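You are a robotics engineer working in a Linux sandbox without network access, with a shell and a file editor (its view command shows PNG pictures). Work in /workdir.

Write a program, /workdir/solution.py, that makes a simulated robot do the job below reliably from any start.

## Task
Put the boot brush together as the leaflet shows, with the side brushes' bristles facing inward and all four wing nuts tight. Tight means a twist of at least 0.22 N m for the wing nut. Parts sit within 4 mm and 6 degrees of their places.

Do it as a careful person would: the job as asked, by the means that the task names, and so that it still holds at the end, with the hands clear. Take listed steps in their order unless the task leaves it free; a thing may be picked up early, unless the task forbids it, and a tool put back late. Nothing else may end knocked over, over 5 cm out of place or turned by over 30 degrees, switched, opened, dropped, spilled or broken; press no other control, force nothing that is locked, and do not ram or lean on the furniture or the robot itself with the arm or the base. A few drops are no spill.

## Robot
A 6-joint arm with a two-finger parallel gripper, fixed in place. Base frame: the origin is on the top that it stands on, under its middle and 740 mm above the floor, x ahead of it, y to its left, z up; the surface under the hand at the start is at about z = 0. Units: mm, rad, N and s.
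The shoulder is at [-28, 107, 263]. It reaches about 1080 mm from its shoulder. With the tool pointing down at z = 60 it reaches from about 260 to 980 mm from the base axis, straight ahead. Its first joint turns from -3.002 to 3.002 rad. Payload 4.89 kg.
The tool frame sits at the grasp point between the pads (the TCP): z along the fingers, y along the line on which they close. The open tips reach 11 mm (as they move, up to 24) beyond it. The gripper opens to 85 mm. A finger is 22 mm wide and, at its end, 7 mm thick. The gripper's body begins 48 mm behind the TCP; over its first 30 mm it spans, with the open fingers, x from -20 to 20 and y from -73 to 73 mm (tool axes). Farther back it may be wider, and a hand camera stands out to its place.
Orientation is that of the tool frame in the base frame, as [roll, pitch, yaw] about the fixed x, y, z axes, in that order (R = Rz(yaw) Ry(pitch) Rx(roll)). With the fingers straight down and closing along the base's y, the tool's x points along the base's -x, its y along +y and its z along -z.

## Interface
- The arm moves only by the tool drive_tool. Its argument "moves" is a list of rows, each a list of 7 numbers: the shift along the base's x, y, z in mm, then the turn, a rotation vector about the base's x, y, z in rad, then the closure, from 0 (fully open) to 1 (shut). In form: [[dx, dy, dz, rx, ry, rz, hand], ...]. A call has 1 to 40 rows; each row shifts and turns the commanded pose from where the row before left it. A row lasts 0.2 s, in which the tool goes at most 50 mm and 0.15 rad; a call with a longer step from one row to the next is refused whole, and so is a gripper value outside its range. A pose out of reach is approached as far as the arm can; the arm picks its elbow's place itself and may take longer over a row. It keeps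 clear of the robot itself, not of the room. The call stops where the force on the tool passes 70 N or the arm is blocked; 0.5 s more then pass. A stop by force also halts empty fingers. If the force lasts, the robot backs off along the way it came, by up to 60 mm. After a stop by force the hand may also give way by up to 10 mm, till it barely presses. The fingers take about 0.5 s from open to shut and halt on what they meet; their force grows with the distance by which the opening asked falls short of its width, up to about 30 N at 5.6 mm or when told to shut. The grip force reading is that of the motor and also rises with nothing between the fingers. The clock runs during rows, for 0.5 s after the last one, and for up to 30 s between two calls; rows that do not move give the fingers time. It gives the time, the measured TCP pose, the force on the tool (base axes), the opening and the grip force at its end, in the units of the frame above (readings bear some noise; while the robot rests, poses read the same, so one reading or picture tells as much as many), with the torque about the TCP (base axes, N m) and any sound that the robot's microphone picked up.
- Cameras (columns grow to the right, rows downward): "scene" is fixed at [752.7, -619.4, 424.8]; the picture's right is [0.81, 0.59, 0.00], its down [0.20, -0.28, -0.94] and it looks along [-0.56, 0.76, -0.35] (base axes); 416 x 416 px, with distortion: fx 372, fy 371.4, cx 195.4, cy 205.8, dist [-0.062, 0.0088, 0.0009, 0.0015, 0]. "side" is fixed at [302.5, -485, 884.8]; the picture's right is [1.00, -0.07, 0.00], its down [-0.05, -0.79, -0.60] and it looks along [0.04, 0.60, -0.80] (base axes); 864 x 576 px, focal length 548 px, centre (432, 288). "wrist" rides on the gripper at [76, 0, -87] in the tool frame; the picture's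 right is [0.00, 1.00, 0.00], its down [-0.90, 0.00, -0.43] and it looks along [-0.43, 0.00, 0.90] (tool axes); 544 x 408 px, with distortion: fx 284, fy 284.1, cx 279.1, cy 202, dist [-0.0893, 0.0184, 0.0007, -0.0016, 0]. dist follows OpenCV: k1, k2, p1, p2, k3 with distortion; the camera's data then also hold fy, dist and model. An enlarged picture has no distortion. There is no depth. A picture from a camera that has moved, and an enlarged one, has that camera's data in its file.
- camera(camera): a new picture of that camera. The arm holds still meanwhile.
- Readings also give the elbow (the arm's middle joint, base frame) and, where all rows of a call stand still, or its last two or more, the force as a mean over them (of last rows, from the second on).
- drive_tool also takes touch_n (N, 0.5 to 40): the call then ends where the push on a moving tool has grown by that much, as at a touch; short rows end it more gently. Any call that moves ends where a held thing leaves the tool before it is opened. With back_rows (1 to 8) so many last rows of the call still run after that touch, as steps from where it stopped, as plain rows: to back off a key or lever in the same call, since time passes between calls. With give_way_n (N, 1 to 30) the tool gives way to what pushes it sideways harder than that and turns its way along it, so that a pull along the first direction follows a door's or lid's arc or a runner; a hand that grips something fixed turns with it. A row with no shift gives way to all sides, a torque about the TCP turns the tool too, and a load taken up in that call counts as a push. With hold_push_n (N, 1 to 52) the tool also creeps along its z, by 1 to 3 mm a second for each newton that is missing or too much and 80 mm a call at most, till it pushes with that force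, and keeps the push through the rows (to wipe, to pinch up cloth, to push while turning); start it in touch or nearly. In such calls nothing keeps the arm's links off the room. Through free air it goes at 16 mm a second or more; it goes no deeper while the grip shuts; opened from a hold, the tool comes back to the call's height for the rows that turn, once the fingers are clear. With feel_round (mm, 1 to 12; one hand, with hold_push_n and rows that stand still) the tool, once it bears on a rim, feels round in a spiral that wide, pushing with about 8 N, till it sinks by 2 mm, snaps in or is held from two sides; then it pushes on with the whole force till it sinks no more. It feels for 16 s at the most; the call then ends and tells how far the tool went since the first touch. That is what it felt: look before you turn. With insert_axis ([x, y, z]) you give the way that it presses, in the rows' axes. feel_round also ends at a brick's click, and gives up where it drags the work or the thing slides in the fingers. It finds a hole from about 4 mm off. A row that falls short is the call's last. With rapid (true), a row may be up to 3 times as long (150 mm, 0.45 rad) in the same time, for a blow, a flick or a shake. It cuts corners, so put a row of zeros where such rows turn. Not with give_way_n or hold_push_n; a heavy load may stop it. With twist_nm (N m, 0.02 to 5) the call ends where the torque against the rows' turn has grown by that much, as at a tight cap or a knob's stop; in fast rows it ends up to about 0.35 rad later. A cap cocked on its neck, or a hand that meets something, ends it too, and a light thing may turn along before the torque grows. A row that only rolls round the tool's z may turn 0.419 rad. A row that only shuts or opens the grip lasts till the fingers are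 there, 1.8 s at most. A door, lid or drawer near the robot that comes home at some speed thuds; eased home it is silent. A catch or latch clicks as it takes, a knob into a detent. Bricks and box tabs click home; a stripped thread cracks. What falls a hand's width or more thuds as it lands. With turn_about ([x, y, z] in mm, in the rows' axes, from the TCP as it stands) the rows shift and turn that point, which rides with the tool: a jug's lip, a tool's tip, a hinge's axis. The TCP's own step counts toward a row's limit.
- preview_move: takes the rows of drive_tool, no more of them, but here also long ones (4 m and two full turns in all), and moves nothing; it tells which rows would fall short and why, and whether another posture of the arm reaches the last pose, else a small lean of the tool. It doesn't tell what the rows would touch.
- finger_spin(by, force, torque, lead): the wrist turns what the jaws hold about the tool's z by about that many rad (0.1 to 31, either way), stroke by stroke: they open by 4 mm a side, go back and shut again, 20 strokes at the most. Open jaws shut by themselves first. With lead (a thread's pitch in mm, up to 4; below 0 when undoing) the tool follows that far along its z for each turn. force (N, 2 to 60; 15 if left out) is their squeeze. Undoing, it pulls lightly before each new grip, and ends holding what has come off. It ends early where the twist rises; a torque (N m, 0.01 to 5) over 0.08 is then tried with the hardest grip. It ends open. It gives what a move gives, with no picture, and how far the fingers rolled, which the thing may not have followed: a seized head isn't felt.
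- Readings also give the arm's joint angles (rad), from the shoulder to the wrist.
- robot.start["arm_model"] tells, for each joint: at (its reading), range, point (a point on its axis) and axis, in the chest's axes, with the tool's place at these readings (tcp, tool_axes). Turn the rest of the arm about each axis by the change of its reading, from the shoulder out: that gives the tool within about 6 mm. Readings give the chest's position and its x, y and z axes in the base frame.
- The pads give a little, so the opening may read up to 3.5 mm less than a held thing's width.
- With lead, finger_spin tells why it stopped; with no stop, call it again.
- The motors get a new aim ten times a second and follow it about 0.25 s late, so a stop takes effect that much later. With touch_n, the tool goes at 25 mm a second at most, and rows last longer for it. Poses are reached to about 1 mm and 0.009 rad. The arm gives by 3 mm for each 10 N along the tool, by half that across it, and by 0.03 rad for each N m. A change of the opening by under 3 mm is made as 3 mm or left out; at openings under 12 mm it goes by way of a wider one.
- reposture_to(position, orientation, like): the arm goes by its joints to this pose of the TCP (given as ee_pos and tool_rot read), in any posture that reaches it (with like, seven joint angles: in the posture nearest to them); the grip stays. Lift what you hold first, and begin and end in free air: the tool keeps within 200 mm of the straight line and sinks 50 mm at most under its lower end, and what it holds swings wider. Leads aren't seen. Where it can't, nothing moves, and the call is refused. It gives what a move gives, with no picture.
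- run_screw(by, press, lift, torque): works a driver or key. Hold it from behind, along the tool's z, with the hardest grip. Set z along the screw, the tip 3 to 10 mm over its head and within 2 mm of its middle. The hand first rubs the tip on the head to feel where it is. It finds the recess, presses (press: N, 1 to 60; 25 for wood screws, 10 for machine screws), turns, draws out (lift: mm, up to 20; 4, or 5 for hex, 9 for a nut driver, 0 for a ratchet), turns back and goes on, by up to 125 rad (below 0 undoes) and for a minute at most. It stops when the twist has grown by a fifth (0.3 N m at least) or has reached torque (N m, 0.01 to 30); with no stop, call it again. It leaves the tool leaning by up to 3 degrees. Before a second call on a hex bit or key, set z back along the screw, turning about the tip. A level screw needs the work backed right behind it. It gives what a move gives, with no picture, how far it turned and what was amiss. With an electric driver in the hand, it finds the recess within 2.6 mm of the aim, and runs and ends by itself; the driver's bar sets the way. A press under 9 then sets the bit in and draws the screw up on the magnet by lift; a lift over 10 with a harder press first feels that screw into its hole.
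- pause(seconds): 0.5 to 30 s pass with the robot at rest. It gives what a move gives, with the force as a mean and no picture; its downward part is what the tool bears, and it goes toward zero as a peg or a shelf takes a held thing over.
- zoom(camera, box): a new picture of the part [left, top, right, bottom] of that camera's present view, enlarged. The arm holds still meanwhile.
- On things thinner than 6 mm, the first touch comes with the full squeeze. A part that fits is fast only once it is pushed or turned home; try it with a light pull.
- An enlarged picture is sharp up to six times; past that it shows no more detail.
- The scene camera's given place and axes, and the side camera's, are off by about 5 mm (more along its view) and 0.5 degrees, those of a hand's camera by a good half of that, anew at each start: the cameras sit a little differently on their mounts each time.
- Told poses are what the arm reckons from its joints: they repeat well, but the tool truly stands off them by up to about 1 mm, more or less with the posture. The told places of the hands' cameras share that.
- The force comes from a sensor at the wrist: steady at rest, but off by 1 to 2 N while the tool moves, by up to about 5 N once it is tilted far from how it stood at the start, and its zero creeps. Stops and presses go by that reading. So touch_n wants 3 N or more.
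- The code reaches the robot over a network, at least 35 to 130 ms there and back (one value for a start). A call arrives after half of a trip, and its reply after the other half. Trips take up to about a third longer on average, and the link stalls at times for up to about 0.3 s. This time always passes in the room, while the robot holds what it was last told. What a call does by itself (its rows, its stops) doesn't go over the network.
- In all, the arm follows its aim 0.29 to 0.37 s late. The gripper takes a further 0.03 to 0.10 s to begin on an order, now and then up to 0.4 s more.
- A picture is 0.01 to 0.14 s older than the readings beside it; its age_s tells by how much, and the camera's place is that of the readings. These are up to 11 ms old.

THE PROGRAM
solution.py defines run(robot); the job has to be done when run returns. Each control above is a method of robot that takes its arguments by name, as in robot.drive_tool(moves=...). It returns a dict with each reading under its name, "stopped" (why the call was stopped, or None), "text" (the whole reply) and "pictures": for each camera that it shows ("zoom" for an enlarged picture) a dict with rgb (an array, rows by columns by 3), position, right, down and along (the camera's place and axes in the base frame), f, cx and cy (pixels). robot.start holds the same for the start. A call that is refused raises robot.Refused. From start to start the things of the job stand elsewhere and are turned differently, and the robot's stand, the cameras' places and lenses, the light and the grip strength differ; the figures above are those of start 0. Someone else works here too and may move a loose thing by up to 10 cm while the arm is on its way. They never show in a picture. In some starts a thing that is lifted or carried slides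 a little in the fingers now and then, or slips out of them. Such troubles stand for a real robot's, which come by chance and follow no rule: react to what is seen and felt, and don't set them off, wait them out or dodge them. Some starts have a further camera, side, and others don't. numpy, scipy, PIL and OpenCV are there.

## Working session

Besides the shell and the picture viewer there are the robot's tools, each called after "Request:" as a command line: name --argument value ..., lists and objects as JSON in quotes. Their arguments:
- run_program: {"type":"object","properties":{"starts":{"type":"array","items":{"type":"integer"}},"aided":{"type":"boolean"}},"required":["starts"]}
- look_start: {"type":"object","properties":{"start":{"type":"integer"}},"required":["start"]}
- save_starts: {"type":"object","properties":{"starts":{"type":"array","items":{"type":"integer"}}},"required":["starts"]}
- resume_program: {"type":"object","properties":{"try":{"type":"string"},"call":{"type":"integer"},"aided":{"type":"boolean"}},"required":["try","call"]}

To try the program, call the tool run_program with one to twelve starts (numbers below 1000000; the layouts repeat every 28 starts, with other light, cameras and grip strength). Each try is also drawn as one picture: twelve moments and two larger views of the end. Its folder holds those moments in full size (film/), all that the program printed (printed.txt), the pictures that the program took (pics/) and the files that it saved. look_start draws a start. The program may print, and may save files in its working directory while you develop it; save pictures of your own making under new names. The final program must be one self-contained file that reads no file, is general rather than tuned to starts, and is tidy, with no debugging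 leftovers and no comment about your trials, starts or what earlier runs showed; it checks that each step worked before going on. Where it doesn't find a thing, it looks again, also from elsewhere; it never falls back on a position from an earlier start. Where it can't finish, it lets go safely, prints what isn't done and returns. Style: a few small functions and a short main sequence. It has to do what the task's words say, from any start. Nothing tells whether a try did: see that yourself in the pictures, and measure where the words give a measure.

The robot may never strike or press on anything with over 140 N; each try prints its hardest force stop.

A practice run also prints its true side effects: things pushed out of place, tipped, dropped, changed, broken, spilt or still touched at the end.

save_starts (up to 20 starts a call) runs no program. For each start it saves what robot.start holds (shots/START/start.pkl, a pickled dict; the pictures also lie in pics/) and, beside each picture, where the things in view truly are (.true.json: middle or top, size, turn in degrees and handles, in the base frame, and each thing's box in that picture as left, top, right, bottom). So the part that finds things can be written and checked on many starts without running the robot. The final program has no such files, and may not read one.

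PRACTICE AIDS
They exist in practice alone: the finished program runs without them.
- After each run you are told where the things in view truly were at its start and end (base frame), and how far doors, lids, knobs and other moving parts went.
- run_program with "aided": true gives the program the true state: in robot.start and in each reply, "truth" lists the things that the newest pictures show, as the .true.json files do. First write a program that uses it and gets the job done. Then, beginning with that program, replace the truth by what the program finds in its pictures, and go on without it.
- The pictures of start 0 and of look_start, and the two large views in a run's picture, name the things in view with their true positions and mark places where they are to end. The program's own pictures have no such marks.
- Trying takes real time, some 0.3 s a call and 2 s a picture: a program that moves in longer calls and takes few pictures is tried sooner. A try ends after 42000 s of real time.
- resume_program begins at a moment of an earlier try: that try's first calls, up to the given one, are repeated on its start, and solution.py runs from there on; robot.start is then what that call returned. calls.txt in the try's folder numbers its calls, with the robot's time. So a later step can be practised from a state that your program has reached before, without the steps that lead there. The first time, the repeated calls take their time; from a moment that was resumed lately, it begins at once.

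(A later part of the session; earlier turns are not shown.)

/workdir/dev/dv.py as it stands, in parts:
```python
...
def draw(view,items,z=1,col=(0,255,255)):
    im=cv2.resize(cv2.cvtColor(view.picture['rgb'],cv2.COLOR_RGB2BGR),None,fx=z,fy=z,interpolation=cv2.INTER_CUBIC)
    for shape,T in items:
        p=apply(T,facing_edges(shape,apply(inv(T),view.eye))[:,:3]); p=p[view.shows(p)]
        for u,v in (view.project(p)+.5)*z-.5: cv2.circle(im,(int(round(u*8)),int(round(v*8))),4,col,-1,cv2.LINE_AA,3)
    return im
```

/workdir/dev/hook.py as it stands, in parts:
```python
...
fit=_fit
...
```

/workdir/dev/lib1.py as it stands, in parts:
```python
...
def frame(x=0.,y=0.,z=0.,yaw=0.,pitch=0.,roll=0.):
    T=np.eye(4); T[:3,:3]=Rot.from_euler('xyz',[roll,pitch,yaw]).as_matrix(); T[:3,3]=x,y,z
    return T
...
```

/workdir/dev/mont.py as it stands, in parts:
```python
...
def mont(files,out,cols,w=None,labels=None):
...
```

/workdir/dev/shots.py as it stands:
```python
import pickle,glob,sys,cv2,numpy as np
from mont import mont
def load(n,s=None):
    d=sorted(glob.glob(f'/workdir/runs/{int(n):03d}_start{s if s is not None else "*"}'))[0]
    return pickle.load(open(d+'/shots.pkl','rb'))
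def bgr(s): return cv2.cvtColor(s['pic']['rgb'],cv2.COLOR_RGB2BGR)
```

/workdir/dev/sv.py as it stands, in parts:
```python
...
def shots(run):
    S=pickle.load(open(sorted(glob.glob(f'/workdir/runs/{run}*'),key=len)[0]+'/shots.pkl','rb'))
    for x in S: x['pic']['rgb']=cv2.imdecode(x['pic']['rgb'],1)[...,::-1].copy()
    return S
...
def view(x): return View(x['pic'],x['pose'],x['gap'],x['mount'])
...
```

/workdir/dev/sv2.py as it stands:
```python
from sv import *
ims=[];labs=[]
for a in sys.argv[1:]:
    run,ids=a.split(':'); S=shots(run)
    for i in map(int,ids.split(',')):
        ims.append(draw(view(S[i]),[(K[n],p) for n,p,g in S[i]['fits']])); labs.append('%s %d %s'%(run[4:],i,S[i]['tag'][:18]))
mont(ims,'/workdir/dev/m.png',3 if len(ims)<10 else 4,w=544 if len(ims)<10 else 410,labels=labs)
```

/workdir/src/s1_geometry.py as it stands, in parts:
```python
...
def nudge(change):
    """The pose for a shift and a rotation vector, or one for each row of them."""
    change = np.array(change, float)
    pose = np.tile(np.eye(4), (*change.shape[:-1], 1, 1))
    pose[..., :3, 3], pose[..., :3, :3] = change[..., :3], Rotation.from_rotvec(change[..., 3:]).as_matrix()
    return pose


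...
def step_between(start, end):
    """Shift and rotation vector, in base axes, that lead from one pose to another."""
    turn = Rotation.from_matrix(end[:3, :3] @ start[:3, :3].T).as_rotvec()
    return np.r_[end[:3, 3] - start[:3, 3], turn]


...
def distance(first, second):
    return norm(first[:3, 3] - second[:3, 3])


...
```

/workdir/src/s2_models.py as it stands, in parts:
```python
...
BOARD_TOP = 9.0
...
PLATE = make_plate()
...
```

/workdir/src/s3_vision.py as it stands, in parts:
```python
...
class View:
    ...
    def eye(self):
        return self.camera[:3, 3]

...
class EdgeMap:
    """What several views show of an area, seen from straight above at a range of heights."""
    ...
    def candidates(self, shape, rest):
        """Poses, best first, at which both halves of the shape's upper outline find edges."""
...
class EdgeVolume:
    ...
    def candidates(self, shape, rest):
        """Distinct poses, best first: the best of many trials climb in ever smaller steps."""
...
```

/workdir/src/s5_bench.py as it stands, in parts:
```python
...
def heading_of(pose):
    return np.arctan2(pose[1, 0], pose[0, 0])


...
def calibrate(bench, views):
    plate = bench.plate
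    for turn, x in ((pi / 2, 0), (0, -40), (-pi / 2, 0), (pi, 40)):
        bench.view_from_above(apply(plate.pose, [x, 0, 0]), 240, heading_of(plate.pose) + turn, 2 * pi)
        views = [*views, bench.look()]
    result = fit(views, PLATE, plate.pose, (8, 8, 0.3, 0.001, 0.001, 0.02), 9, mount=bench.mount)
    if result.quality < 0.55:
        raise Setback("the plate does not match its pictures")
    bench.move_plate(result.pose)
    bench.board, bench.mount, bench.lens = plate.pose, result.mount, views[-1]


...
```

```bash
cd /workdir/dev; python3 sv2.py 028_start161:1,2,3,4,5,6; cat sv.py; cat ../src/s3_vision.py
```

```text
from dv import *
import glob
def shots(run):
    S=pickle.load(open(sorted(glob.glob(f'/workdir/runs/{run}*'),key=len)[0]+'/shots.pkl','rb'))
    for x in S: x['pic']['rgb']=cv2.imdecode(x['pic']['rgb'],1)[...,::-1].copy()
    return S
K={k.name:k for k in (*KINDS,PLATE,LEAFLET)}
def view(x): return View(x['pic'],x['pose'],x['gap'],x['mount'])
if __name__=='__main__':
    S=shots(sys.argv[1]); ids=[int(i) for i in sys.argv[2:]] or range(len(S))
    mont([draw(view(S[i]),[(K[n],p) for n,p,g in S[i]['fits']]) for i in ids],'/workdir/dev/m.png',3 if len(ids)<10 else 4,w=544 if len(ids)<10 else 440,labels=['%d %s'%(i,S[i]['tag'][5:28]) for i in ids])
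from s2_models import *
# ---------------------------------------------------------------- vision

class View:
    """A picture of the hand camera. `mount` corrects the camera's told pose."""

    def __init__(self, picture, tool, gap, mount):
        self.picture, self.tool = picture, tool
        self.told = np.eye(4)
        self.told[:3] = np.c_[picture["right"], picture["down"], picture["along"], picture["position"]]
        self.camera = self.told @ mount
        self.image = cv2.GaussianBlur(picture["rgb"].astype(np.float32), (0, 0), 0.7)
        self.hand = [faces(tool @ block) - [0, 0, 0, 2] for block in hand_boxes(gap)[:-1]]

    @property
    def eye(self):
        return self.camera[:3, 3]

    def project(self, points):
        lens, local = self.picture, apply(inv(self.camera), points)
        x, y = (np.clip(local[..., k] / np.maximum(local[..., 2], 1), -1.5, 1.5) for k in (0, 1))
        k1, k2, p1, p2, _ = lens.get("dist", np.zeros(5))
        r2 = x * x + y * y
        gain = 1 + k1 * r2 + k2 * r2 * r2
        x, y = x * gain + 2 * p1 * x * y + p2 * (r2 + 2 * x * x), y * gain + p1 * (r2 + 2 * y * y) + 2 * p2 * x * y
        return np.stack([lens["cx"] + lens["f"] * x, lens["cy"] + lens.get("fy", lens["f"]) * y], -1) - 0.5

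    def shows(self, points, solids=()):
        pixels = self.project(points)
        inside = ((pixels > 3) & (pixels < np.array(self.image.shape[1::-1]) - 4)).all(-1)
        inside[inside] = ~hidden(points[inside], self.eye, [*self.hand, *solids])
        return inside

    def sample(self, pixels):
        return cv2.remap(self.image, pixels.astype(np.float32), None, cv2.INTER_LINEAR, borderMode=cv2.BORDER_REPLICATE)


def hidden(points, eye, solids):
    covered = np.zeros(len(points), bool)
    for planes in solids:
        outside = points @ planes[:, :3].T + planes[:, 3] + 0.3
        rate = (eye - points) @ planes[:, :3].T + 1e-9
        enters, leaves = np.where(rate < 0, -outside / rate, 0), np.where(rate > 0, -outside / rate, 1)
        covered |= np.maximum(enters.max(1), 0) < np.minimum(leaves.min(1), 1)
    return covered


def solids_of(parts):
    return [planes @ inv(part.pose) for part in parts for planes in part.shape.solids]


def facing_edges(shape, eye):
    edges = shape.edges
    first, second = (((eye - edges[:, :3]) * edges[:, k:k + 3]).sum(1) > 0 for k in (6, 9))
    edges = edges[np.where(edges[:, 12] > 0, first != second, first | second)]
    return edges[~hidden(edges[:, :3], eye, shape.solids)]


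def match_edges(view, shape, pose, reach, solids):
    """Pairs each visible model edge point with the clearest picture edge within `reach` mm across it."""
    edges = facing_edges(shape, apply(inv(pose), view.eye))
    points = apply(pose, edges[:, :3])
    pixels = view.project(points)
    along = view.project(points + 0.5 * edges[:, 3:6] @ pose[:3, :3].T) - pixels
    scale = view.picture["f"] / norm(points - view.eye, axis=1)
    keep = view.shows(points, solids) & (norm(along, axis=1) > 0.15 * scale)
    if not keep.any():
        return None
    edges, pixels, along, scale = edges[keep], pixels[keep], unit(along[keep]), scale[keep]
    across = along[:, ::-1] * [1, -1]
    span = max(1.5, reach * np.median(scale))
    offsets = np.arange(-np.ceil(span) - 1, np.ceil(span) + 1.1, 0.5)
    aside = (along * np.clip(scale / 4, 0.7, 2)[:, None])[:, None]
    lanes = [view.sample(pixels[:, None] + offsets[:, None] * across[:, None] + k * aside) for k in (-1, 0, 1)]
    profile = sum(lanes) / 3
    level = profile.mean((1, 2))[:, None] + 25
    slope = norm(profile[:, 3:] - profile[:, :-3], axis=2) / level
    clutter = norm(lanes[2] - lanes[0], axis=2)[:, 3:-2] / level
    before, peak, after, offsets = slope[:, :-2], slope[:, 1:-1], slope[:, 2:], offsets[1:-4] + 0.75
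    clear = np.maximum(peak - 0.7 * clutter, 0)
    strength = clear ** 2 / (clear ** 2 + 0.06 ** 2) * (peak >= before) * (peak > after)
    best = np.arange(len(edges)), (strength * peak ** 0.3 * np.exp(-(offsets / span) ** 2)).argmax(1)
    between = np.clip((before - after) / np.minimum(before - 2 * peak + after, -1e-9), -1, 1)[best] / 4
    return SimpleNamespace(view=view, points=edges[:, :3], across=across, scale=scale, weight=edges[:, 13], share=keep.mean(),
                           target=pixels + (offsets[best[1]] + between)[:, None] * across, strength=strength[best])


def fit(views, shape, guess, spread, reach=4.0, others=(), pivot=None, mount=None):
    """Moves the shape onto the edges in the views; given a mount, corrects that as well.

    `spread` tells how far it may shift along and turn about the axes of the pivot, or else its own.
    Returns the pose, the share of edges that were found, how many whole sights of it the views make, and the mount.
    """
    pivot = guess if pivot is None else pivot
    spread = np.array(spread if mount is None else [*spread, 3, 3, 3, 0.006, 0.006, 0.006], float)
    change, solids = np.zeros(len(spread)), solids_of(others)

    def posed(change):
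        for view in views if mount is not None else ():
            view.camera = view.told @ mount @ nudge(change[6:])
        return pivot @ nudge(change[:6]) @ inv(pivot) @ guess

    def misfit(change):
        pose = posed(change)
        return np.concatenate([((m.view.project(apply(pose, m.points)) - m.target) * m.across).sum(1) / m.scale
                               for m in matches])

    for reach in np.geomspace(reach, 0.5, 4 + int(2 * np.log(reach))):
        matches = [m for view in views if (m := match_edges(view, shape, posed(change), reach, solids))]
        if sum(len(m.points) for m in matches) < 12:
            return SimpleNamespace(pose=guess, quality=0.0, sightings=0.0, mount=mount)
        weight, strength, scale = (np.concatenate([vars(m)[key] for m in matches]) for key in ("weight", "strength", "scale"))
        noise, error = np.hypot(0.12, 0.4 / scale), misfit(change)
        slopes = np.stack([(misfit(change + probe) - error) / 1e-4 for probe in np.eye(len(spread)) * 1e-4], 1)
        step = np.zeros(len(spread))
        for _ in range(6):
            trust = weight * strength / (1 + ((error + slopes @ step) / np.maximum(reach / 2, 2 * noise)) ** 2) ** 2
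            pull = slopes.T * trust / (4 * noise) ** 2
            step = np.linalg.solve(pull @ slopes + np.diag(spread ** -2), -pull @ error - change / spread ** 2)
        change = change + step
    quality = np.average(strength * np.exp(-((error + slopes @ step) / (3 * noise)) ** 2), weights=weight)
    return SimpleNamespace(pose=posed(change), quality=quality, sightings=sum(m.share for m in matches),
                           mount=None if mount is None else mount @ nudge(change[6:]))


class EdgeMap:
    """What several views show of an area, seen from straight above at a range of heights."""

    def __init__(self, views, area, size, cell=2.0):
        self.views, self.area, self.cell, self.layer = views, area, cell, cache(self.directions)
        self.x, self.y = np.meshgrid(*(np.arange(-length / 2, length / 2, cell) for length in size))

    def directions(self, height):
        """Edge directions at this height, as doubled angles in complex numbers."""
        grid = apply(self.area, np.dstack([self.x, self.y, 0 * self.x + height]))
        total, weights = np.zeros(self.x.shape, np.complex64), np.zeros(self.x.shape, np.float32)
        for view in self.views:
            coarse = grid[::4, ::4]
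            shown = view.shows(coarse.reshape(-1, 3)).reshape(coarse.shape[:2]).astype(np.uint8)
            left, top, width, depth = 4 * np.array(cv2.boundingRect(shown))
            window = np.s_[top:top + depth, left:left + width]
            if min(width, depth) > 8:
                steep = (cv2.erode(shown, None) * unit(view.eye - coarse)[..., 2] ** 6).astype(np.float32)
                weight = cv2.resize(steep, self.x.shape[::-1])[window]
                down, right = np.gradient(np.log(view.sample(view.project(grid[window])) + 25), axis=(0, 1))
                doubled = ((right + 1j * down) ** 2).sum(2)
                total[window] += weight * doubled / (abs(doubled) + 0.05 ** 2)
                weights[window] += weight
        return total / (weights + 0.03)

    def candidates(self, shape, rest):
        """Poses, best first, at which both halves of the shape's upper outline find edges."""
        edges = facing_edges(shape, apply(inv(rest), [0, 0, 1e5]))
        points, tangents = apply(rest, edges[:, :3]), edges[:, 3:6] @ rest[:3, :3].T
        level = 3 * np.bincount((points[:, 2] / 3 + 0.5).astype(int)).argmax()
        keep = (abs(points[:, 2] - level) < 10) & (abs(tangents[:, 2]) < 0.8)
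        spots, normals = ((v[:, 0] + 1j * v[:, 1])[keep] for v in (points / self.cell, 1j * unit(tangents[:, :2])))
        upper = spots.imag > spots.imag.mean()
        layers = np.array([self.layer(level + rise) for rise in (-9, -6, -3, 0, 3)])
        field, half = np.take_along_axis(layers, abs(layers).argmax(0)[None], 0)[0], int(abs(spots).max()) + 2
        field = np.pad(np.dstack([field.real, field.imag]).astype(np.float32), ((half, half), (half, half), (0, 0)))
        field = cv2.GaussianBlur(field, (0, 0), 0.6)

        def score(yaw, chosen):
            turned, template = spots[chosen] * np.exp(1j * yaw) + half * (1 + 1j), np.zeros((2 * half + 1,) * 2, complex)
            np.add.at(template, (turned.imag.round().astype(int), turned.real.round().astype(int)),
                      (normals[chosen] * np.exp(1j * yaw)) ** 2 / len(turned))
            return cv2.matchTemplate(field, np.dstack([template.real, template.imag]).astype(np.float32), cv2.TM_CCORR)

        yaws = np.arange(0, 2 * pi if tilt(rest) else pi, min(0.15, 1.6 / half))
        scores = np.array([np.minimum(score(yaw, upper), score(yaw, ~upper)) for yaw in yaws])
        best, which = scores.max(0), scores.argmax(0)
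        peaks = map(tuple, np.argwhere((best == cv2.dilate(best, np.ones((9, 9)))) & (best > 0.2)))
        return [self.area @ frame(self.x[at], self.y[at], 0, yaws[which[at]]) @ rest
                for at in sorted(peaks, key=lambda at: -best[at])]


class EdgeVolume:
    """An edge map's layers as one block, emptied inside the known boxes, to find things at any height and slope."""

    def __init__(self, edge_map, known):
        self.area, self.random = edge_map.area, np.random.default_rng(0)
        self.cell = np.array([edge_map.cell, edge_map.cell, 3])
        self.origin = [edge_map.x[0, 0], edge_map.y[0, 0], 0] - self.cell
        self.field = np.zeros((*np.add(edge_map.x.T.shape, 2), 59), np.complex64)
        for level in range(1, 58):
            layer = self.field[..., level]
            layer[1:-1, 1:-1] = edge_map.directions(3 * level - 3).T
            cells = np.argwhere(abs(layer) > 0.15)
            points = apply(self.area, self.origin + np.insert(cells, 2, level, 1) * self.cell)
            for planes in map(faces, known):
                layer[tuple(cells[(points @ planes[:, :3].T + planes[:, 3] < 2).all(1)].T)] = 0
        self.clear = np.argwhere(abs(self.field) > 0.5)

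    def score(self, poses, points, tangents):
        turns = poses[..., :3, :3].swapaxes(-1, -2)
        cells = ((points @ turns + poses[..., None, :3, 3] - self.origin) / self.cell + 0.5).astype(int)
        values = self.field[tuple(np.moveaxis(cells.clip(0, np.array(self.field.shape) - 1), -1, 0))]
        return -(values * (tangents @ turns @ [1, -1j, 0]) ** 2).real.mean(-1)

    def trials(self, points, tangents, count):
        """Random poses, each of which lays one of the points along a clear edge."""
        cells, which = self.random.choice(self.clear, count), self.random.integers(len(points), size=count)
        yaws = np.angle(-self.field[tuple(cells.T)]) / 2 - np.angle(tangents[which] @ [1, 1j, 0]) + pi * (np.arange(count) % 2)
        poses = nudge(np.outer(yaws, np.eye(6)[5])) @ nudge(self.random.normal(size=(count, 6)) * [0, 0, 0, 0.3, 0.2, 0.03])
        poses[:, :3, 3] = self.origin + cells * self.cell - (poses[:, :3, :3] @ points[which, :, None])[..., 0]
        return poses

    def candidates(self, shape, rest):
        """Distinct poses, best first: the best of many trials climb in ever smaller steps."""
        edges = facing_edges(shape, apply(inv(rest), [0, 0, 1e5]))
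        edges = edges[::len(edges) // 70 + 1]
        rest = frame(*-apply(rest, edges[:, :3]).mean(0)) @ rest
        model = apply(rest, edges[:, :3]), edges[:, 3:6] @ rest[:3, :3].T
        length, width, _ = np.ptp(model[0], axis=0)
        batches = (self.trials(*model, 4000) for _ in range(60))
        poses = np.concatenate([batch[np.argsort(-self.score(batch, *model))[:20]] for batch in batches])
        for scale in np.geomspace(1, 0.2, 12):
            steps = self.random.normal(size=(30, 6)) * (self.random.random((30, 6)) < 0.35)
            steps = nudge([np.zeros(6), *steps * scale * [length / 8, 3, 7, 10 / width, 25 / length, 8 / length]])
            scores = np.array([self.score(poses @ step, *model) for step in steps]).T
            poses = poses @ steps[scores.argmax(1)]
        best = []
        for pose in poses[np.argsort(-scores.max(1))]:
            if all(distance(pose, other) > length / 4 for other in best):
                best.append(pose)
        return [self.area @ pose @ rest for pose in best]
```

View /workdir/dev/m.png

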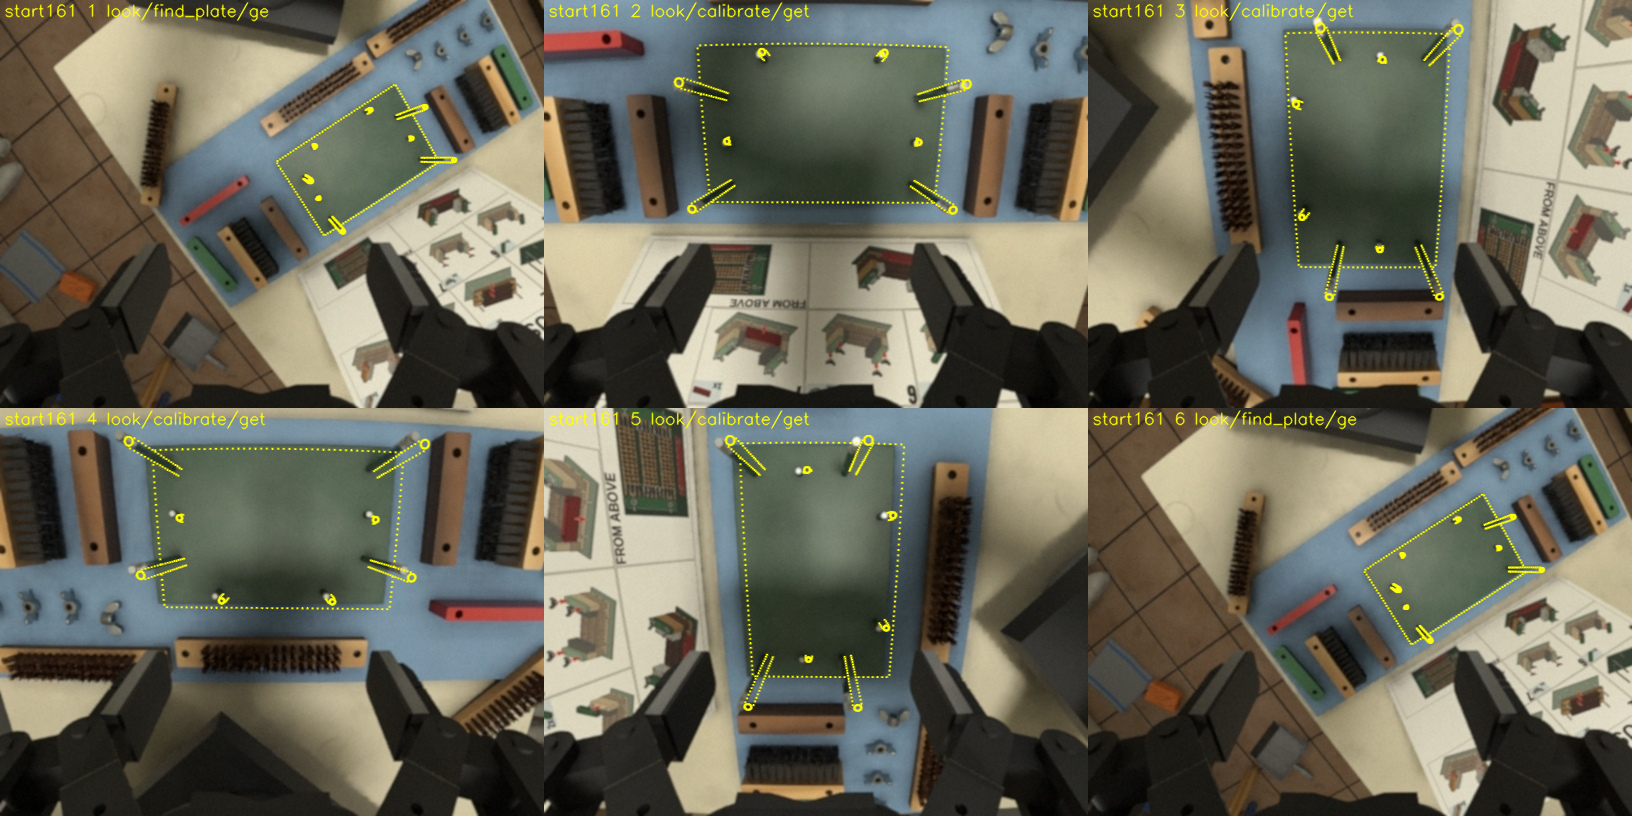

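```bash
cd /workdir/dev; cat dv.py; cat > d20.py <<'E'
from sv import *
import sys
for run in sys.argv[1:]:
    S=shots(run)
    ids=[i for i,x in enumerate(S) if any(f[0]=='plate' for f in x['fits'])][:5]
    guess=S[ids[0]]['fits'][0][2]
    V=[view(S[i]) for i in ids]
    r=fit(V,PLATE,guess,(8,8,0.3,0.001,0.001,0.02),9,mount=np.eye(4))
    print(run,ids,'q %.2f'%r.quality,step_between(np.eye(4),r.mount)*[1,1,1,57.3,57.3,57.3],{k:np.round(v,3) for k,v in S[ids[0]]['pic'].items() if k in('f','fy','cx','cy','dist')}, [round(S[i]['pic'].get('age_s',0),2) for i in ids])
    print('   per view',[round(fit([v],PLATE,r.pose,(.01,.01,.01,1e-5,1e-5,1e-5),1.01).quality,2) for v in V],'free',[round(fit([v],PLATE,r.pose,(5,5,5,.02,.02,.02),4).quality,2) for v in V])
    for k in range(2):
        r=fit(V,PLATE,r.pose,(8,8,0.3,0.001,0.001,0.02),5,mount=r.mount)
        print('   again q %.2f'%r.quality,step_between(np.eye(4),r.mount)*[1,1,1,57.3,57.3,57.3])
    if run==sys.argv[1]: mont([draw(v,[(PLATE,r.pose)]) for v in V[1:]],'/workdir/dev/m.png',2,w=816)
E
python3 d20.py 028_start161 028_start155 028_start152 028_start159 028_start166
```

```text
import sys; sys.path.insert(0,'/workdir/src')
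from s8_main import *
from shots import *; import time
def truths(S):
    out={}
    for x in S:
        for t in x['truth'] or []: out[(t['name'],tuple(np.round(np.array(t['centre'])/5)))]=t
    return list(out.values())
def draw(view,items,z=1,col=(0,255,255)):
    im=cv2.resize(cv2.cvtColor(view.picture['rgb'],cv2.COLOR_RGB2BGR),None,fx=z,fy=z,interpolation=cv2.INTER_CUBIC)
    for shape,T in items:
        p=apply(T,facing_edges(shape,apply(inv(T),view.eye))[:,:3]); p=p[view.shows(p)]
        for u,v in (view.project(p)+.5)*z-.5: cv2.circle(im,(int(round(u*8)),int(round(v*8))),4,col,-1,cv2.LINE_AA,3)
    return im
028_start161 [1, 2, 3, 4, 5] q 0.43 [ 2.04571069 -2.43566106 -0.49320497 -0.23105509 -0.03668766  0.30134033] {'f': np.float64(284.0), 'cx': np.float64(279.1), 'cy': np.float64(202.0), 'fy': np.float64(284.1), 'dist': array([-0.089,  0.018,  0.001, -0.002,  0.   ])} [0.04, 0.03, 0.03, 0.02, 0.04]
   per view [np.float64(0.73), np.float64(0.73), np.float64(0.34), np.float64(0.14), np.float64(0.23)] free [np.float64(0.75), np.float64(0.73), np.float64(0.35), np.float64(0.25), np.float64(0.27)]
   again q 0.43 [ 2.11696625 -2.5194254  -0.4902991  -0.24027074 -0.05332396  0.32872221]
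   again q 0.43 [ 2.14240017 -2.53124359 -0.49033477 -0.24007195 -0.05855572  0.33429071]
028_start155 [1, 2, 3, 4, 5] q 0.80 [-3.15029954 -3.55921519 -3.39621517  0.02024869 -0.11513124 -0.18326427] {'f': np.float64(284.0), 'cx': np.float64(279.1), 'cy': np.float64(202.0), 'fy': np.float64(284.1), 'dist': array([-0.089,  0.018,  0.001, -0.002,  0.   ])} [0.05, 0.04, 0.02, 0.02, 0.02]
   per view [np.float64(0.8), np.float64(0.8), np.float64(0.82), np.float64(0.84), np.float64(0.76)] free [np.float64(0.8), np.float64(0.81), np.float64(0.83), np.float64(0.85), np.float64(0.77)]
   again q 0.81 [-3.17023039e+00 -3.65616685e+00 -3.44832744e+00 -6.70276486e-04
 -1.05994669e-01 -2.19840325e-01]
   again q 0.81 [-3.17270702e+00 -3.66329436e+00 -3.46323599e+00 -2.66262154e-03
 -1.04949333e-01 -2.22363298e-01]
028_start152 [1, 2, 3, 4, 5] q 0.70 [-4.75312999 -0.46099558 -3.15536426 -0.10864255 -0.13030276  0.4437157 ] {'f': np.float64(284.0), 'cx': np.float64(279.1), 'cy': np.float64(202.0), 'fy': np.float64(284.1), 'dist': array([-0.089,  0.018,  0.001, -0.002,  0.   ])} [0.1, 0.12, 0.1, 0.12, 0.12]
   per view [np.float64(0.69), np.float64(0.69), np.float64(0.74), np.float64(0.75), np.float64(0.65)] free [np.float64(0.7), np.float64(0.71), np.float64(0.75), np.float64(0.76), np.float64(0.66)]
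   again q 0.70 [-4.78057958 -0.36490051 -3.15248908 -0.08861405 -0.13927864  0.51789562]
   again q 0.70 [-4.77157491 -0.32558781 -3.15345671 -0.08135253 -0.14350817  0.53301323]
028_start159 [1, 2, 3, 4, 5] q 0.84 [-1.89913744  0.5907974  -4.02856238  0.03166346 -0.35257364 -0.12122104] {'f': np.float64(284.0), 'cx': np.float64(279.1), 'cy': np.float64(202.0), 'fy': np.float64(284.1), 'dist': array([-0.089,  0.018,  0.001, -0.002,  0.   ])} [0.03, 0.03, 0.03, 0.04, 0.03]
   per view [np.float64(0.83), np.float64(0.83), np.float64(0.86), np.float64(0.87), np.float64(0.81)] free [np.float64(0.85), np.float64(0.84), np.float64(0.86), np.float64(0.88), np.float64(0.82)]
   again q 0.84 [-1.84942572  0.6034161  -4.07408909  0.03118128 -0.36045396 -0.12999935]
   again q 0.84 [-1.84239572  0.60819785 -4.08658314  0.03152167 -0.36171727 -0.13007763]
028_start166 [1, 2, 3, 4, 5] q 0.78 [-0.58315095  2.85317598 -1.89392802  0.24468446 -0.06621936  0.23582682] {'f': np.float64(284.0), 'cx': np.float64(279.1), 'cy': np.float64(202.0), 'fy': np.float64(284.1), 'dist': array([-0.089,  0.018,  0.001, -0.002,  0.   ])} [0.12, 0.14, 0.12, 0.14, 0.12]
   per view [np.float64(0.78), np.float64(0.8), np.float64(0.8), np.float64(0.81), np.float64(0.73)] free [np.float64(0.77), np.float64(0.8), np.float64(0.8), np.float64(0.82), np.float64(0.76)]
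   again q 0.78 [-0.62254876  3.04134764 -1.87121165  0.28006475 -0.07113245  0.29401771]
   again q 0.78 [-0.63472894  3.0699578  -1.8704598   0.28526578 -0.07125936  0.30608031]
```

View /workdir/dev/m.png

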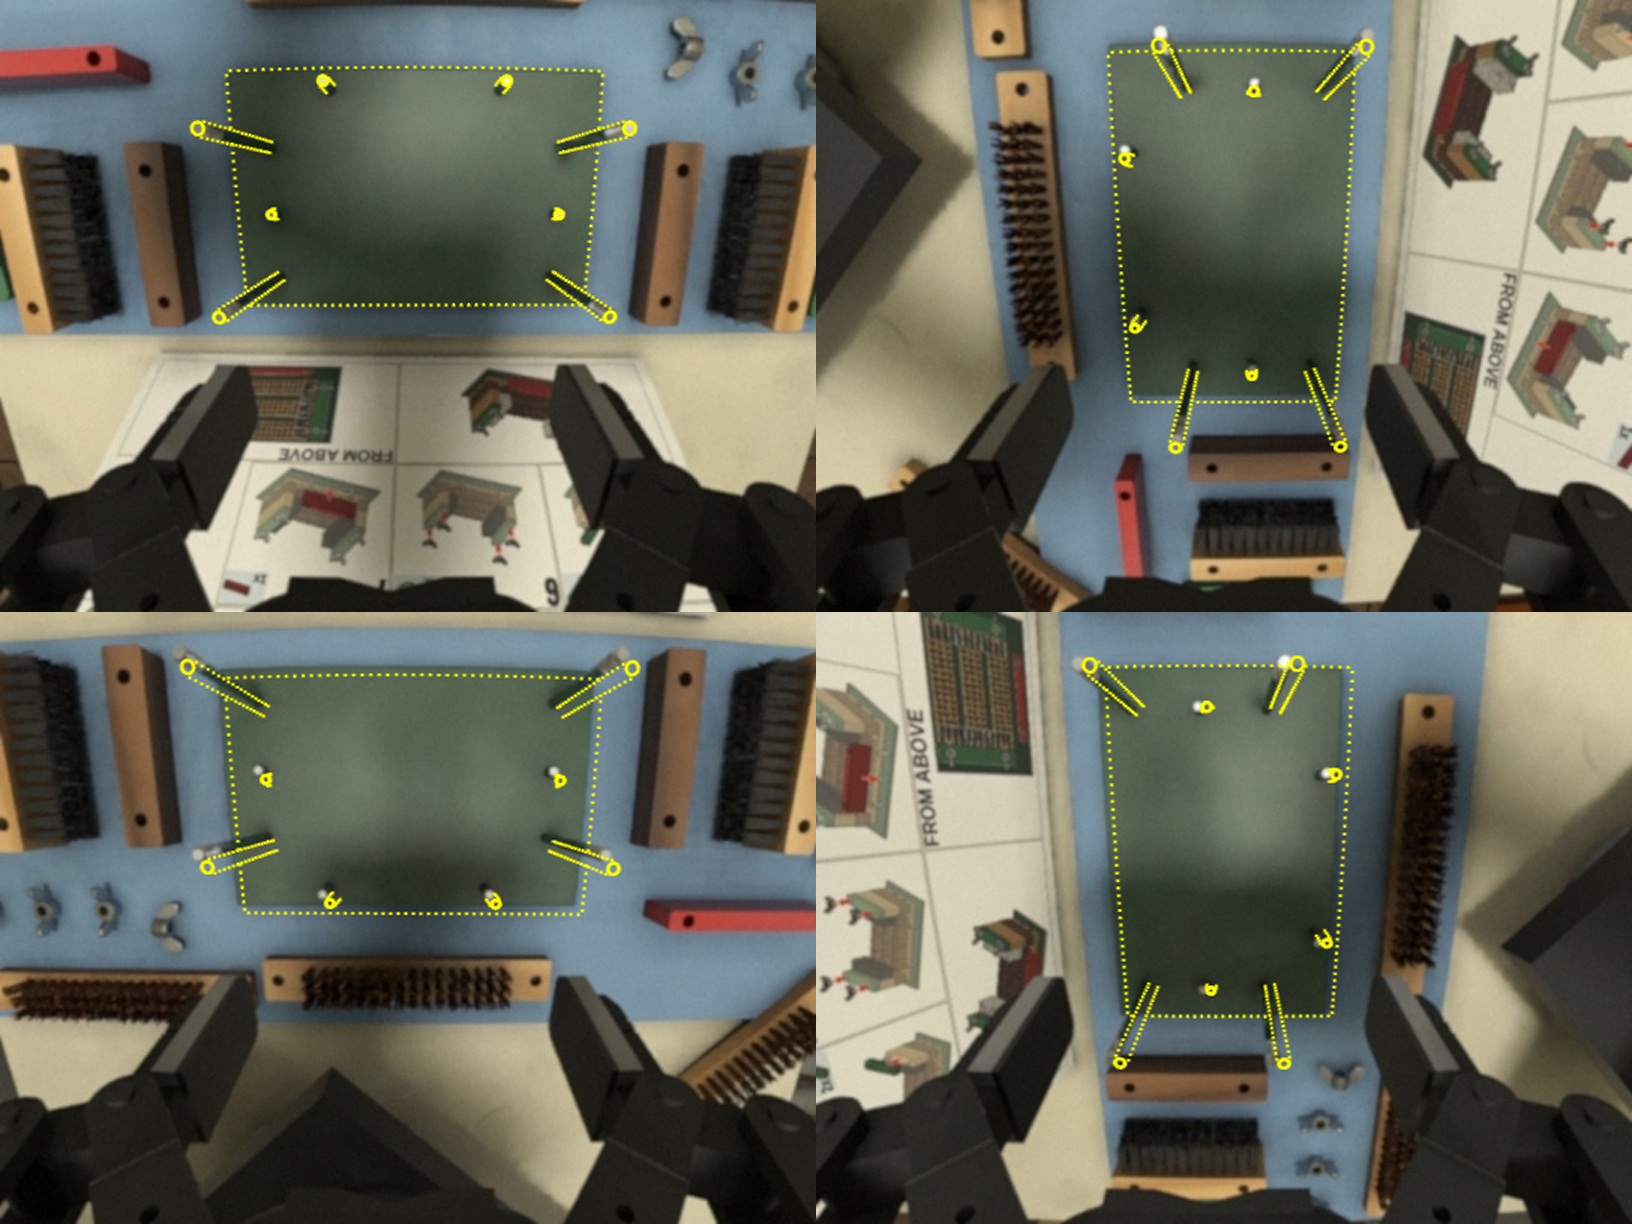

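```bash
cd /workdir/dev; cat > d21.py <<'E'
from sv import *
import sys
rng=np.random.default_rng(1)
def cal(V,guess,mode):
    sp=(8,8,0.3,0.001,0.001,0.02)
    if mode=='multi':
        r=max((fit(V,PLATE,guess,sp,reach,mount=np.eye(4)) for reach in (9,16,28)),key=lambda f:f.quality)
    else: r=fit(V,PLATE,guess,sp,mode,mount=np.eye(4))
    return fit(V,PLATE,r.pose,sp,5,mount=r.mount)
for run in sys.argv[1:]:
    S=shots(run)
    ids=[i for i,x in enumerate(S) if any(f[0]=='plate' for f in x['fits'])][:5]
    guess=S[ids[0]]['fits'][0][2]
    V=[view(S[i]) for i in ids]
    for mode in (9,16,28):
        t=time.time(); r=cal(V,guess,mode); print(run,mode,'q %.2f'%r.quality,(step_between(np.eye(4),r.mount)*[1,1,1,57.3,57.3,57.3]).round(2),'%.1fs'%(time.time()-t))
    true=[v.told@r.mount for v in V]; P=r.pose
    for k in range(6):
        e=rng.normal(size=6)*[5,5,5,.009,.009,.009]
        for v,c in zip(V,true): v.told=v.camera=c@nudge(e)
        views=V[:1]
        found = EdgeMap(views, frame(yaw=0.2) @ frame(400, 0, BOARD_TOP + 3), (560, 900)).candidates(PLATE, np.eye(4))
        fits = [fit(views, PLATE, pose @ frame(z=-3, yaw=yaw), (10, 10, 3, 0.01, 0.01, 0.1), 8) for pose in found[:3] for yaw in (0, pi)]
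        best=max(fits,key=lambda f:f.quality); g=frame(*best.pose[:2, 3], BOARD_TOP, heading_of(best.pose))
        print('  ',(e*[1,1,1,57,57,57]).round(1),'find q %.2f off %.1f'%(best.quality,distance(g,P)),[(m,round(float(cal(V,g,m).quality),2)) for m in (9,16,28)])
E
timeout 560 python3 d21.py 028_start161 028_start152 028_start155
```

```text
028_start161 9 q 0.43 [ 2.12 -2.52 -0.49 -0.24 -0.05  0.33] 0.8s
028_start161 16 q 0.75 [ 3.5   1.03  0.19 -0.13  0.28 -0.14] 0.9s
028_start161 28 q 0.75 [ 3.5   1.03  0.19 -0.13  0.28 -0.14] 1.0s
   [ 1.7  4.1  1.7 -0.7  0.5  0.2] find q 0.75 off 12.6 [(9, 0.39), (16, 0.75), (28, 0.75)]
   [-2.7  2.9  1.8  0.2  0.   0.3] find q 0.74 off 3.5 [(9, 0.75), (16, 0.75), (28, 0.75)]
   [-3.7 -0.8 -2.4  0.3  0.  -0.2] find q 0.75 off 6.0 [(9, 0.75), (16, 0.75), (28, 0.75)]
   [-3.9 -1.3  0.  -0.1  0.7  0.5] find q 0.75 off 3.0 [(9, 0.75), (16, 0.75), (28, 0.75)]
   [-13.6  -9.4  -0.9  -0.2   0.1   0.1] find q 0.75 off 14.6 [(9, 0.26), (16, 0.38), (28, 0.75)]
   [10.6 -5.6 -1.9  1.   0.3  0.3] find q 0.74 off 20.6 [(9, 0.23), (16, 0.43), (28, 0.75)]
028_start152 9 q 0.70 [-4.78 -0.36 -3.15 -0.09 -0.14  0.52] 0.6s
028_start152 16 q 0.70 [-4.78 -0.36 -3.15 -0.09 -0.14  0.52] 0.7s
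028_start152 28 q 0.70 [-4.78 -0.37 -3.16 -0.09 -0.14  0.52] 0.7s
   [-2.6 -8.2  0.8  0.1 -0.6 -0.4] find q 0.70 off 13.6 [(9, 0.4), (16, 0.7), (28, 0.7)]
   [-0.4 -4.7 -0.5  0.   0.  -0.3] find q 0.70 off 6.3 [(9, 0.39), (16, 0.7), (28, 0.7)]
   [ 3.   4.5  1.6 -0.4  0.4 -0.3] find q 0.70 off 9.5 [(9, 0.43), (16, 0.7), (28, 0.7)]
   [ 4.4 -5.4  4.6 -0.  -0.6 -0.2] find q 0.69 off 5.8 [(9, 0.7), (16, 0.7), (28, 0.7)]
   [ 0.3  1.4 -4.9 -0.6  0.1 -0.2] find q 0.70 off 5.3 [(9, 0.7), (16, 0.7), (28, 0.7)]
   [ 1.2  3.8 -8.2  0.1  0.6 -0.2] find q 0.67 off 7.4 [(9, 0.7), (16, 0.7), (28, 0.7)]
028_start155 9 q 0.81 [-3.17 -3.66 -3.45 -0.   -0.11 -0.22] 0.6s
028_start155 16 q 0.81 [-3.17 -3.66 -3.45 -0.   -0.11 -0.22] 0.7s
028_start155 28 q 0.81 [-3.17 -3.66 -3.45 -0.   -0.11 -0.22] 0.7s
   [-4.1  3.8  1.3  0.5 -0.2 -0.8] find q 0.80 off 7.7 [(9, 0.42), (16, 0.81), (28, 0.8)]
   [-0.6 -2.2  3.9  0.1 -0.8 -0.6] find q 0.79 off 10.9 [(9, 0.46), (16, 0.8), (28, 0.8)]
   [ 4.4  3.4 -3.2 -0.   0.2  0.2] find q 0.80 off 7.7 [(9, 0.47), (16, 0.81), (28, 0.81)]
   [ 4.4  1.3 -0.5 -0.1  0.5 -1.2] find q 0.80 off 8.0 [(9, 0.46), (16, 0.8), (28, 0.8)]
   [-0.7  0.2 -7.1  0.2 -0.3  0.4] find q 0.79 off 3.2 [(9, 0.81), (16, 0.81), (28, 0.81)]
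   [-0.6  3.3  6.1  0.2 -0.4 -0.8] find q 0.79 off 6.8 [(9, 0.8), (16, 0.8), (28, 0.8)]
```

```bash
cd /workdir; sed -i 's/(8, 8, 0.3, 0.001, 0.001, 0.02), 9, mount=bench.mount)/(12, 12, 0.3, 0.001, 0.001, 0.02), 28, mount=bench.mount)/' src/s5_bench.py; grep -n "mount=bench.mount" src/*.py; cat dev/cl.sh; grep -E "SETBACK|FITTED|REARR|SURVEY|PUSH|out of reach" runs/028_start152/log.txt | cut -c1-260
```

```text
src/s5_bench.py:152:    result = fit(views, PLATE, plate.pose, (12, 12, 0.3, 0.001, 0.001, 0.02), 28, mount=bench.mount)
sed 's/\/do_step.*//; s/rearrange\/rearrange.*/rearrange/; s/\/take.*/\/take/; s/runs.0.._start//; s/stopped in row/row/; s/: the force on the tool changed//; s/drive_tool//; s/, /,/g; s/  */ /g; s/; the commanded pose is now the measured one//; s/touch_n/t/; s/'"'"'//g' | cut -c1-${1:-190}
  55.1 SURVEY shots 6 cpu 79 side(271,30,-0.6|89|0) mud (269,-90,0.2|0|0) top (350,30,-1.3|89|0) spac(-190,30,-0.1|89|0) spac(190,31,-0.8|89|0) sole(264,-253,-11.0|96|3) top (-350,31,0.2|89|0) side(-271,31,1.6|-89|0) sole(-245,-161,0.9|0|0) wing(-170,-86,0.9|6
 146.4 FITTED sole brush call 84 real 369
 206.2 FITTED sole brush call 125 real 474
 264.3 FITTED sole brush call 161 real 588
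 310.4 FITTED spacer rail call 199 real 674
 354.8 FITTED spacer rail call 233 real 747
 418.3 FITTED side brush call 278 real 885
 468.9 FITTED side brush call 316 real 975
 532.9 FITTED top bar call 360 real 1069
 558.7 SETBACK a move ended early (stopped in row 2: the held thing left the tool; the commanded pose is now the measured one) lift/pick_up/take/fit_bar/do_step/<lambda>/persist/assemble/
 644.5 SURVEY shots 58 cpu 101 top (350,28,-0.7|89|0)
 722.9 FITTED top bar call 544 real 1405
 884.0 FITTED wing nut call 653 real 1780
 941.6 REARRANGE wing(-169,-84,-0.1|61|89) True gap 17.7 -> wing(-202,-37,0.0|17|89)
1007.3 REARRANGE wing(-201,-44,-0.8|21|89) True gap 17.7 -> wing(-273,-43,-0.0|-68|89)
1070.6 REARRANGE wing(-279,-44,-0.6|-65|89) True gap 28.1 -> wing(-319,14,0.0|126|23)
1140.2 SETBACK the wing nut has slid in the fingers measure_hold/line_up/fit_nut/do_step/<lambda>/persist/assemb
1240.5 SURVEY shots 97 cpu 134 wing(-198,66,0.9|22|0) wing(-325,-98,-0.7|-63|88) wing(-401,-292,-5.0|-127|76)
1459.0 FITTED wing nut call 1020 real 3063
1538.1 REARRANGE wing(-324,-102,-0.9|-68|91) True gap 28.3 -> wing(-322,-99,0.0|100|25)
1679.0 FITTED wing nut call 1149 real 3532
1827.2 REARRANGE wing(-346,-213,-9.2|68|88) True gap 17.2 -> wing(-323,-146,0.0|23|88)
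1898.8 SETBACK a move ended early (stopped in row 4: the held thing left the tool; the commanded pose is now the measured one) go/set_down/rearrange/rearrange/make_room/take/fit_nut/do_st
1985.7 SURVEY shots 135 cpu 111 wing(-350,-105,1.7|-159|89)
2089.3 REARRANGE wing(-350,-105,-0.7|-163|90) True gap 27.6 -> wing(-321,-97,-0.0|80|24)
2132.8 SETBACK a move ended early (stopped in row 10: the held thing left the tool; the commanded pose is now the measured one) go/line_up/fit_nut/do_step/<lambda>/persist/assemble/_run_co
2188.9 SURVEY shots 154 cpu 101 wing(-256,-21,-0.1|100|0)
2303.9 SETBACK a move ended early (out of reach) settle/start_thread/fit_nut/do_step/<lambda>/persist/assembl
2385.6 SURVEY shots 174 cpu 105 wing(201,59,-1.9|42|11)
2596.7 FITTED wing nut call 1956 real 5244
2648.8 FITTED mud scraper bar call 1992 real 5344
```

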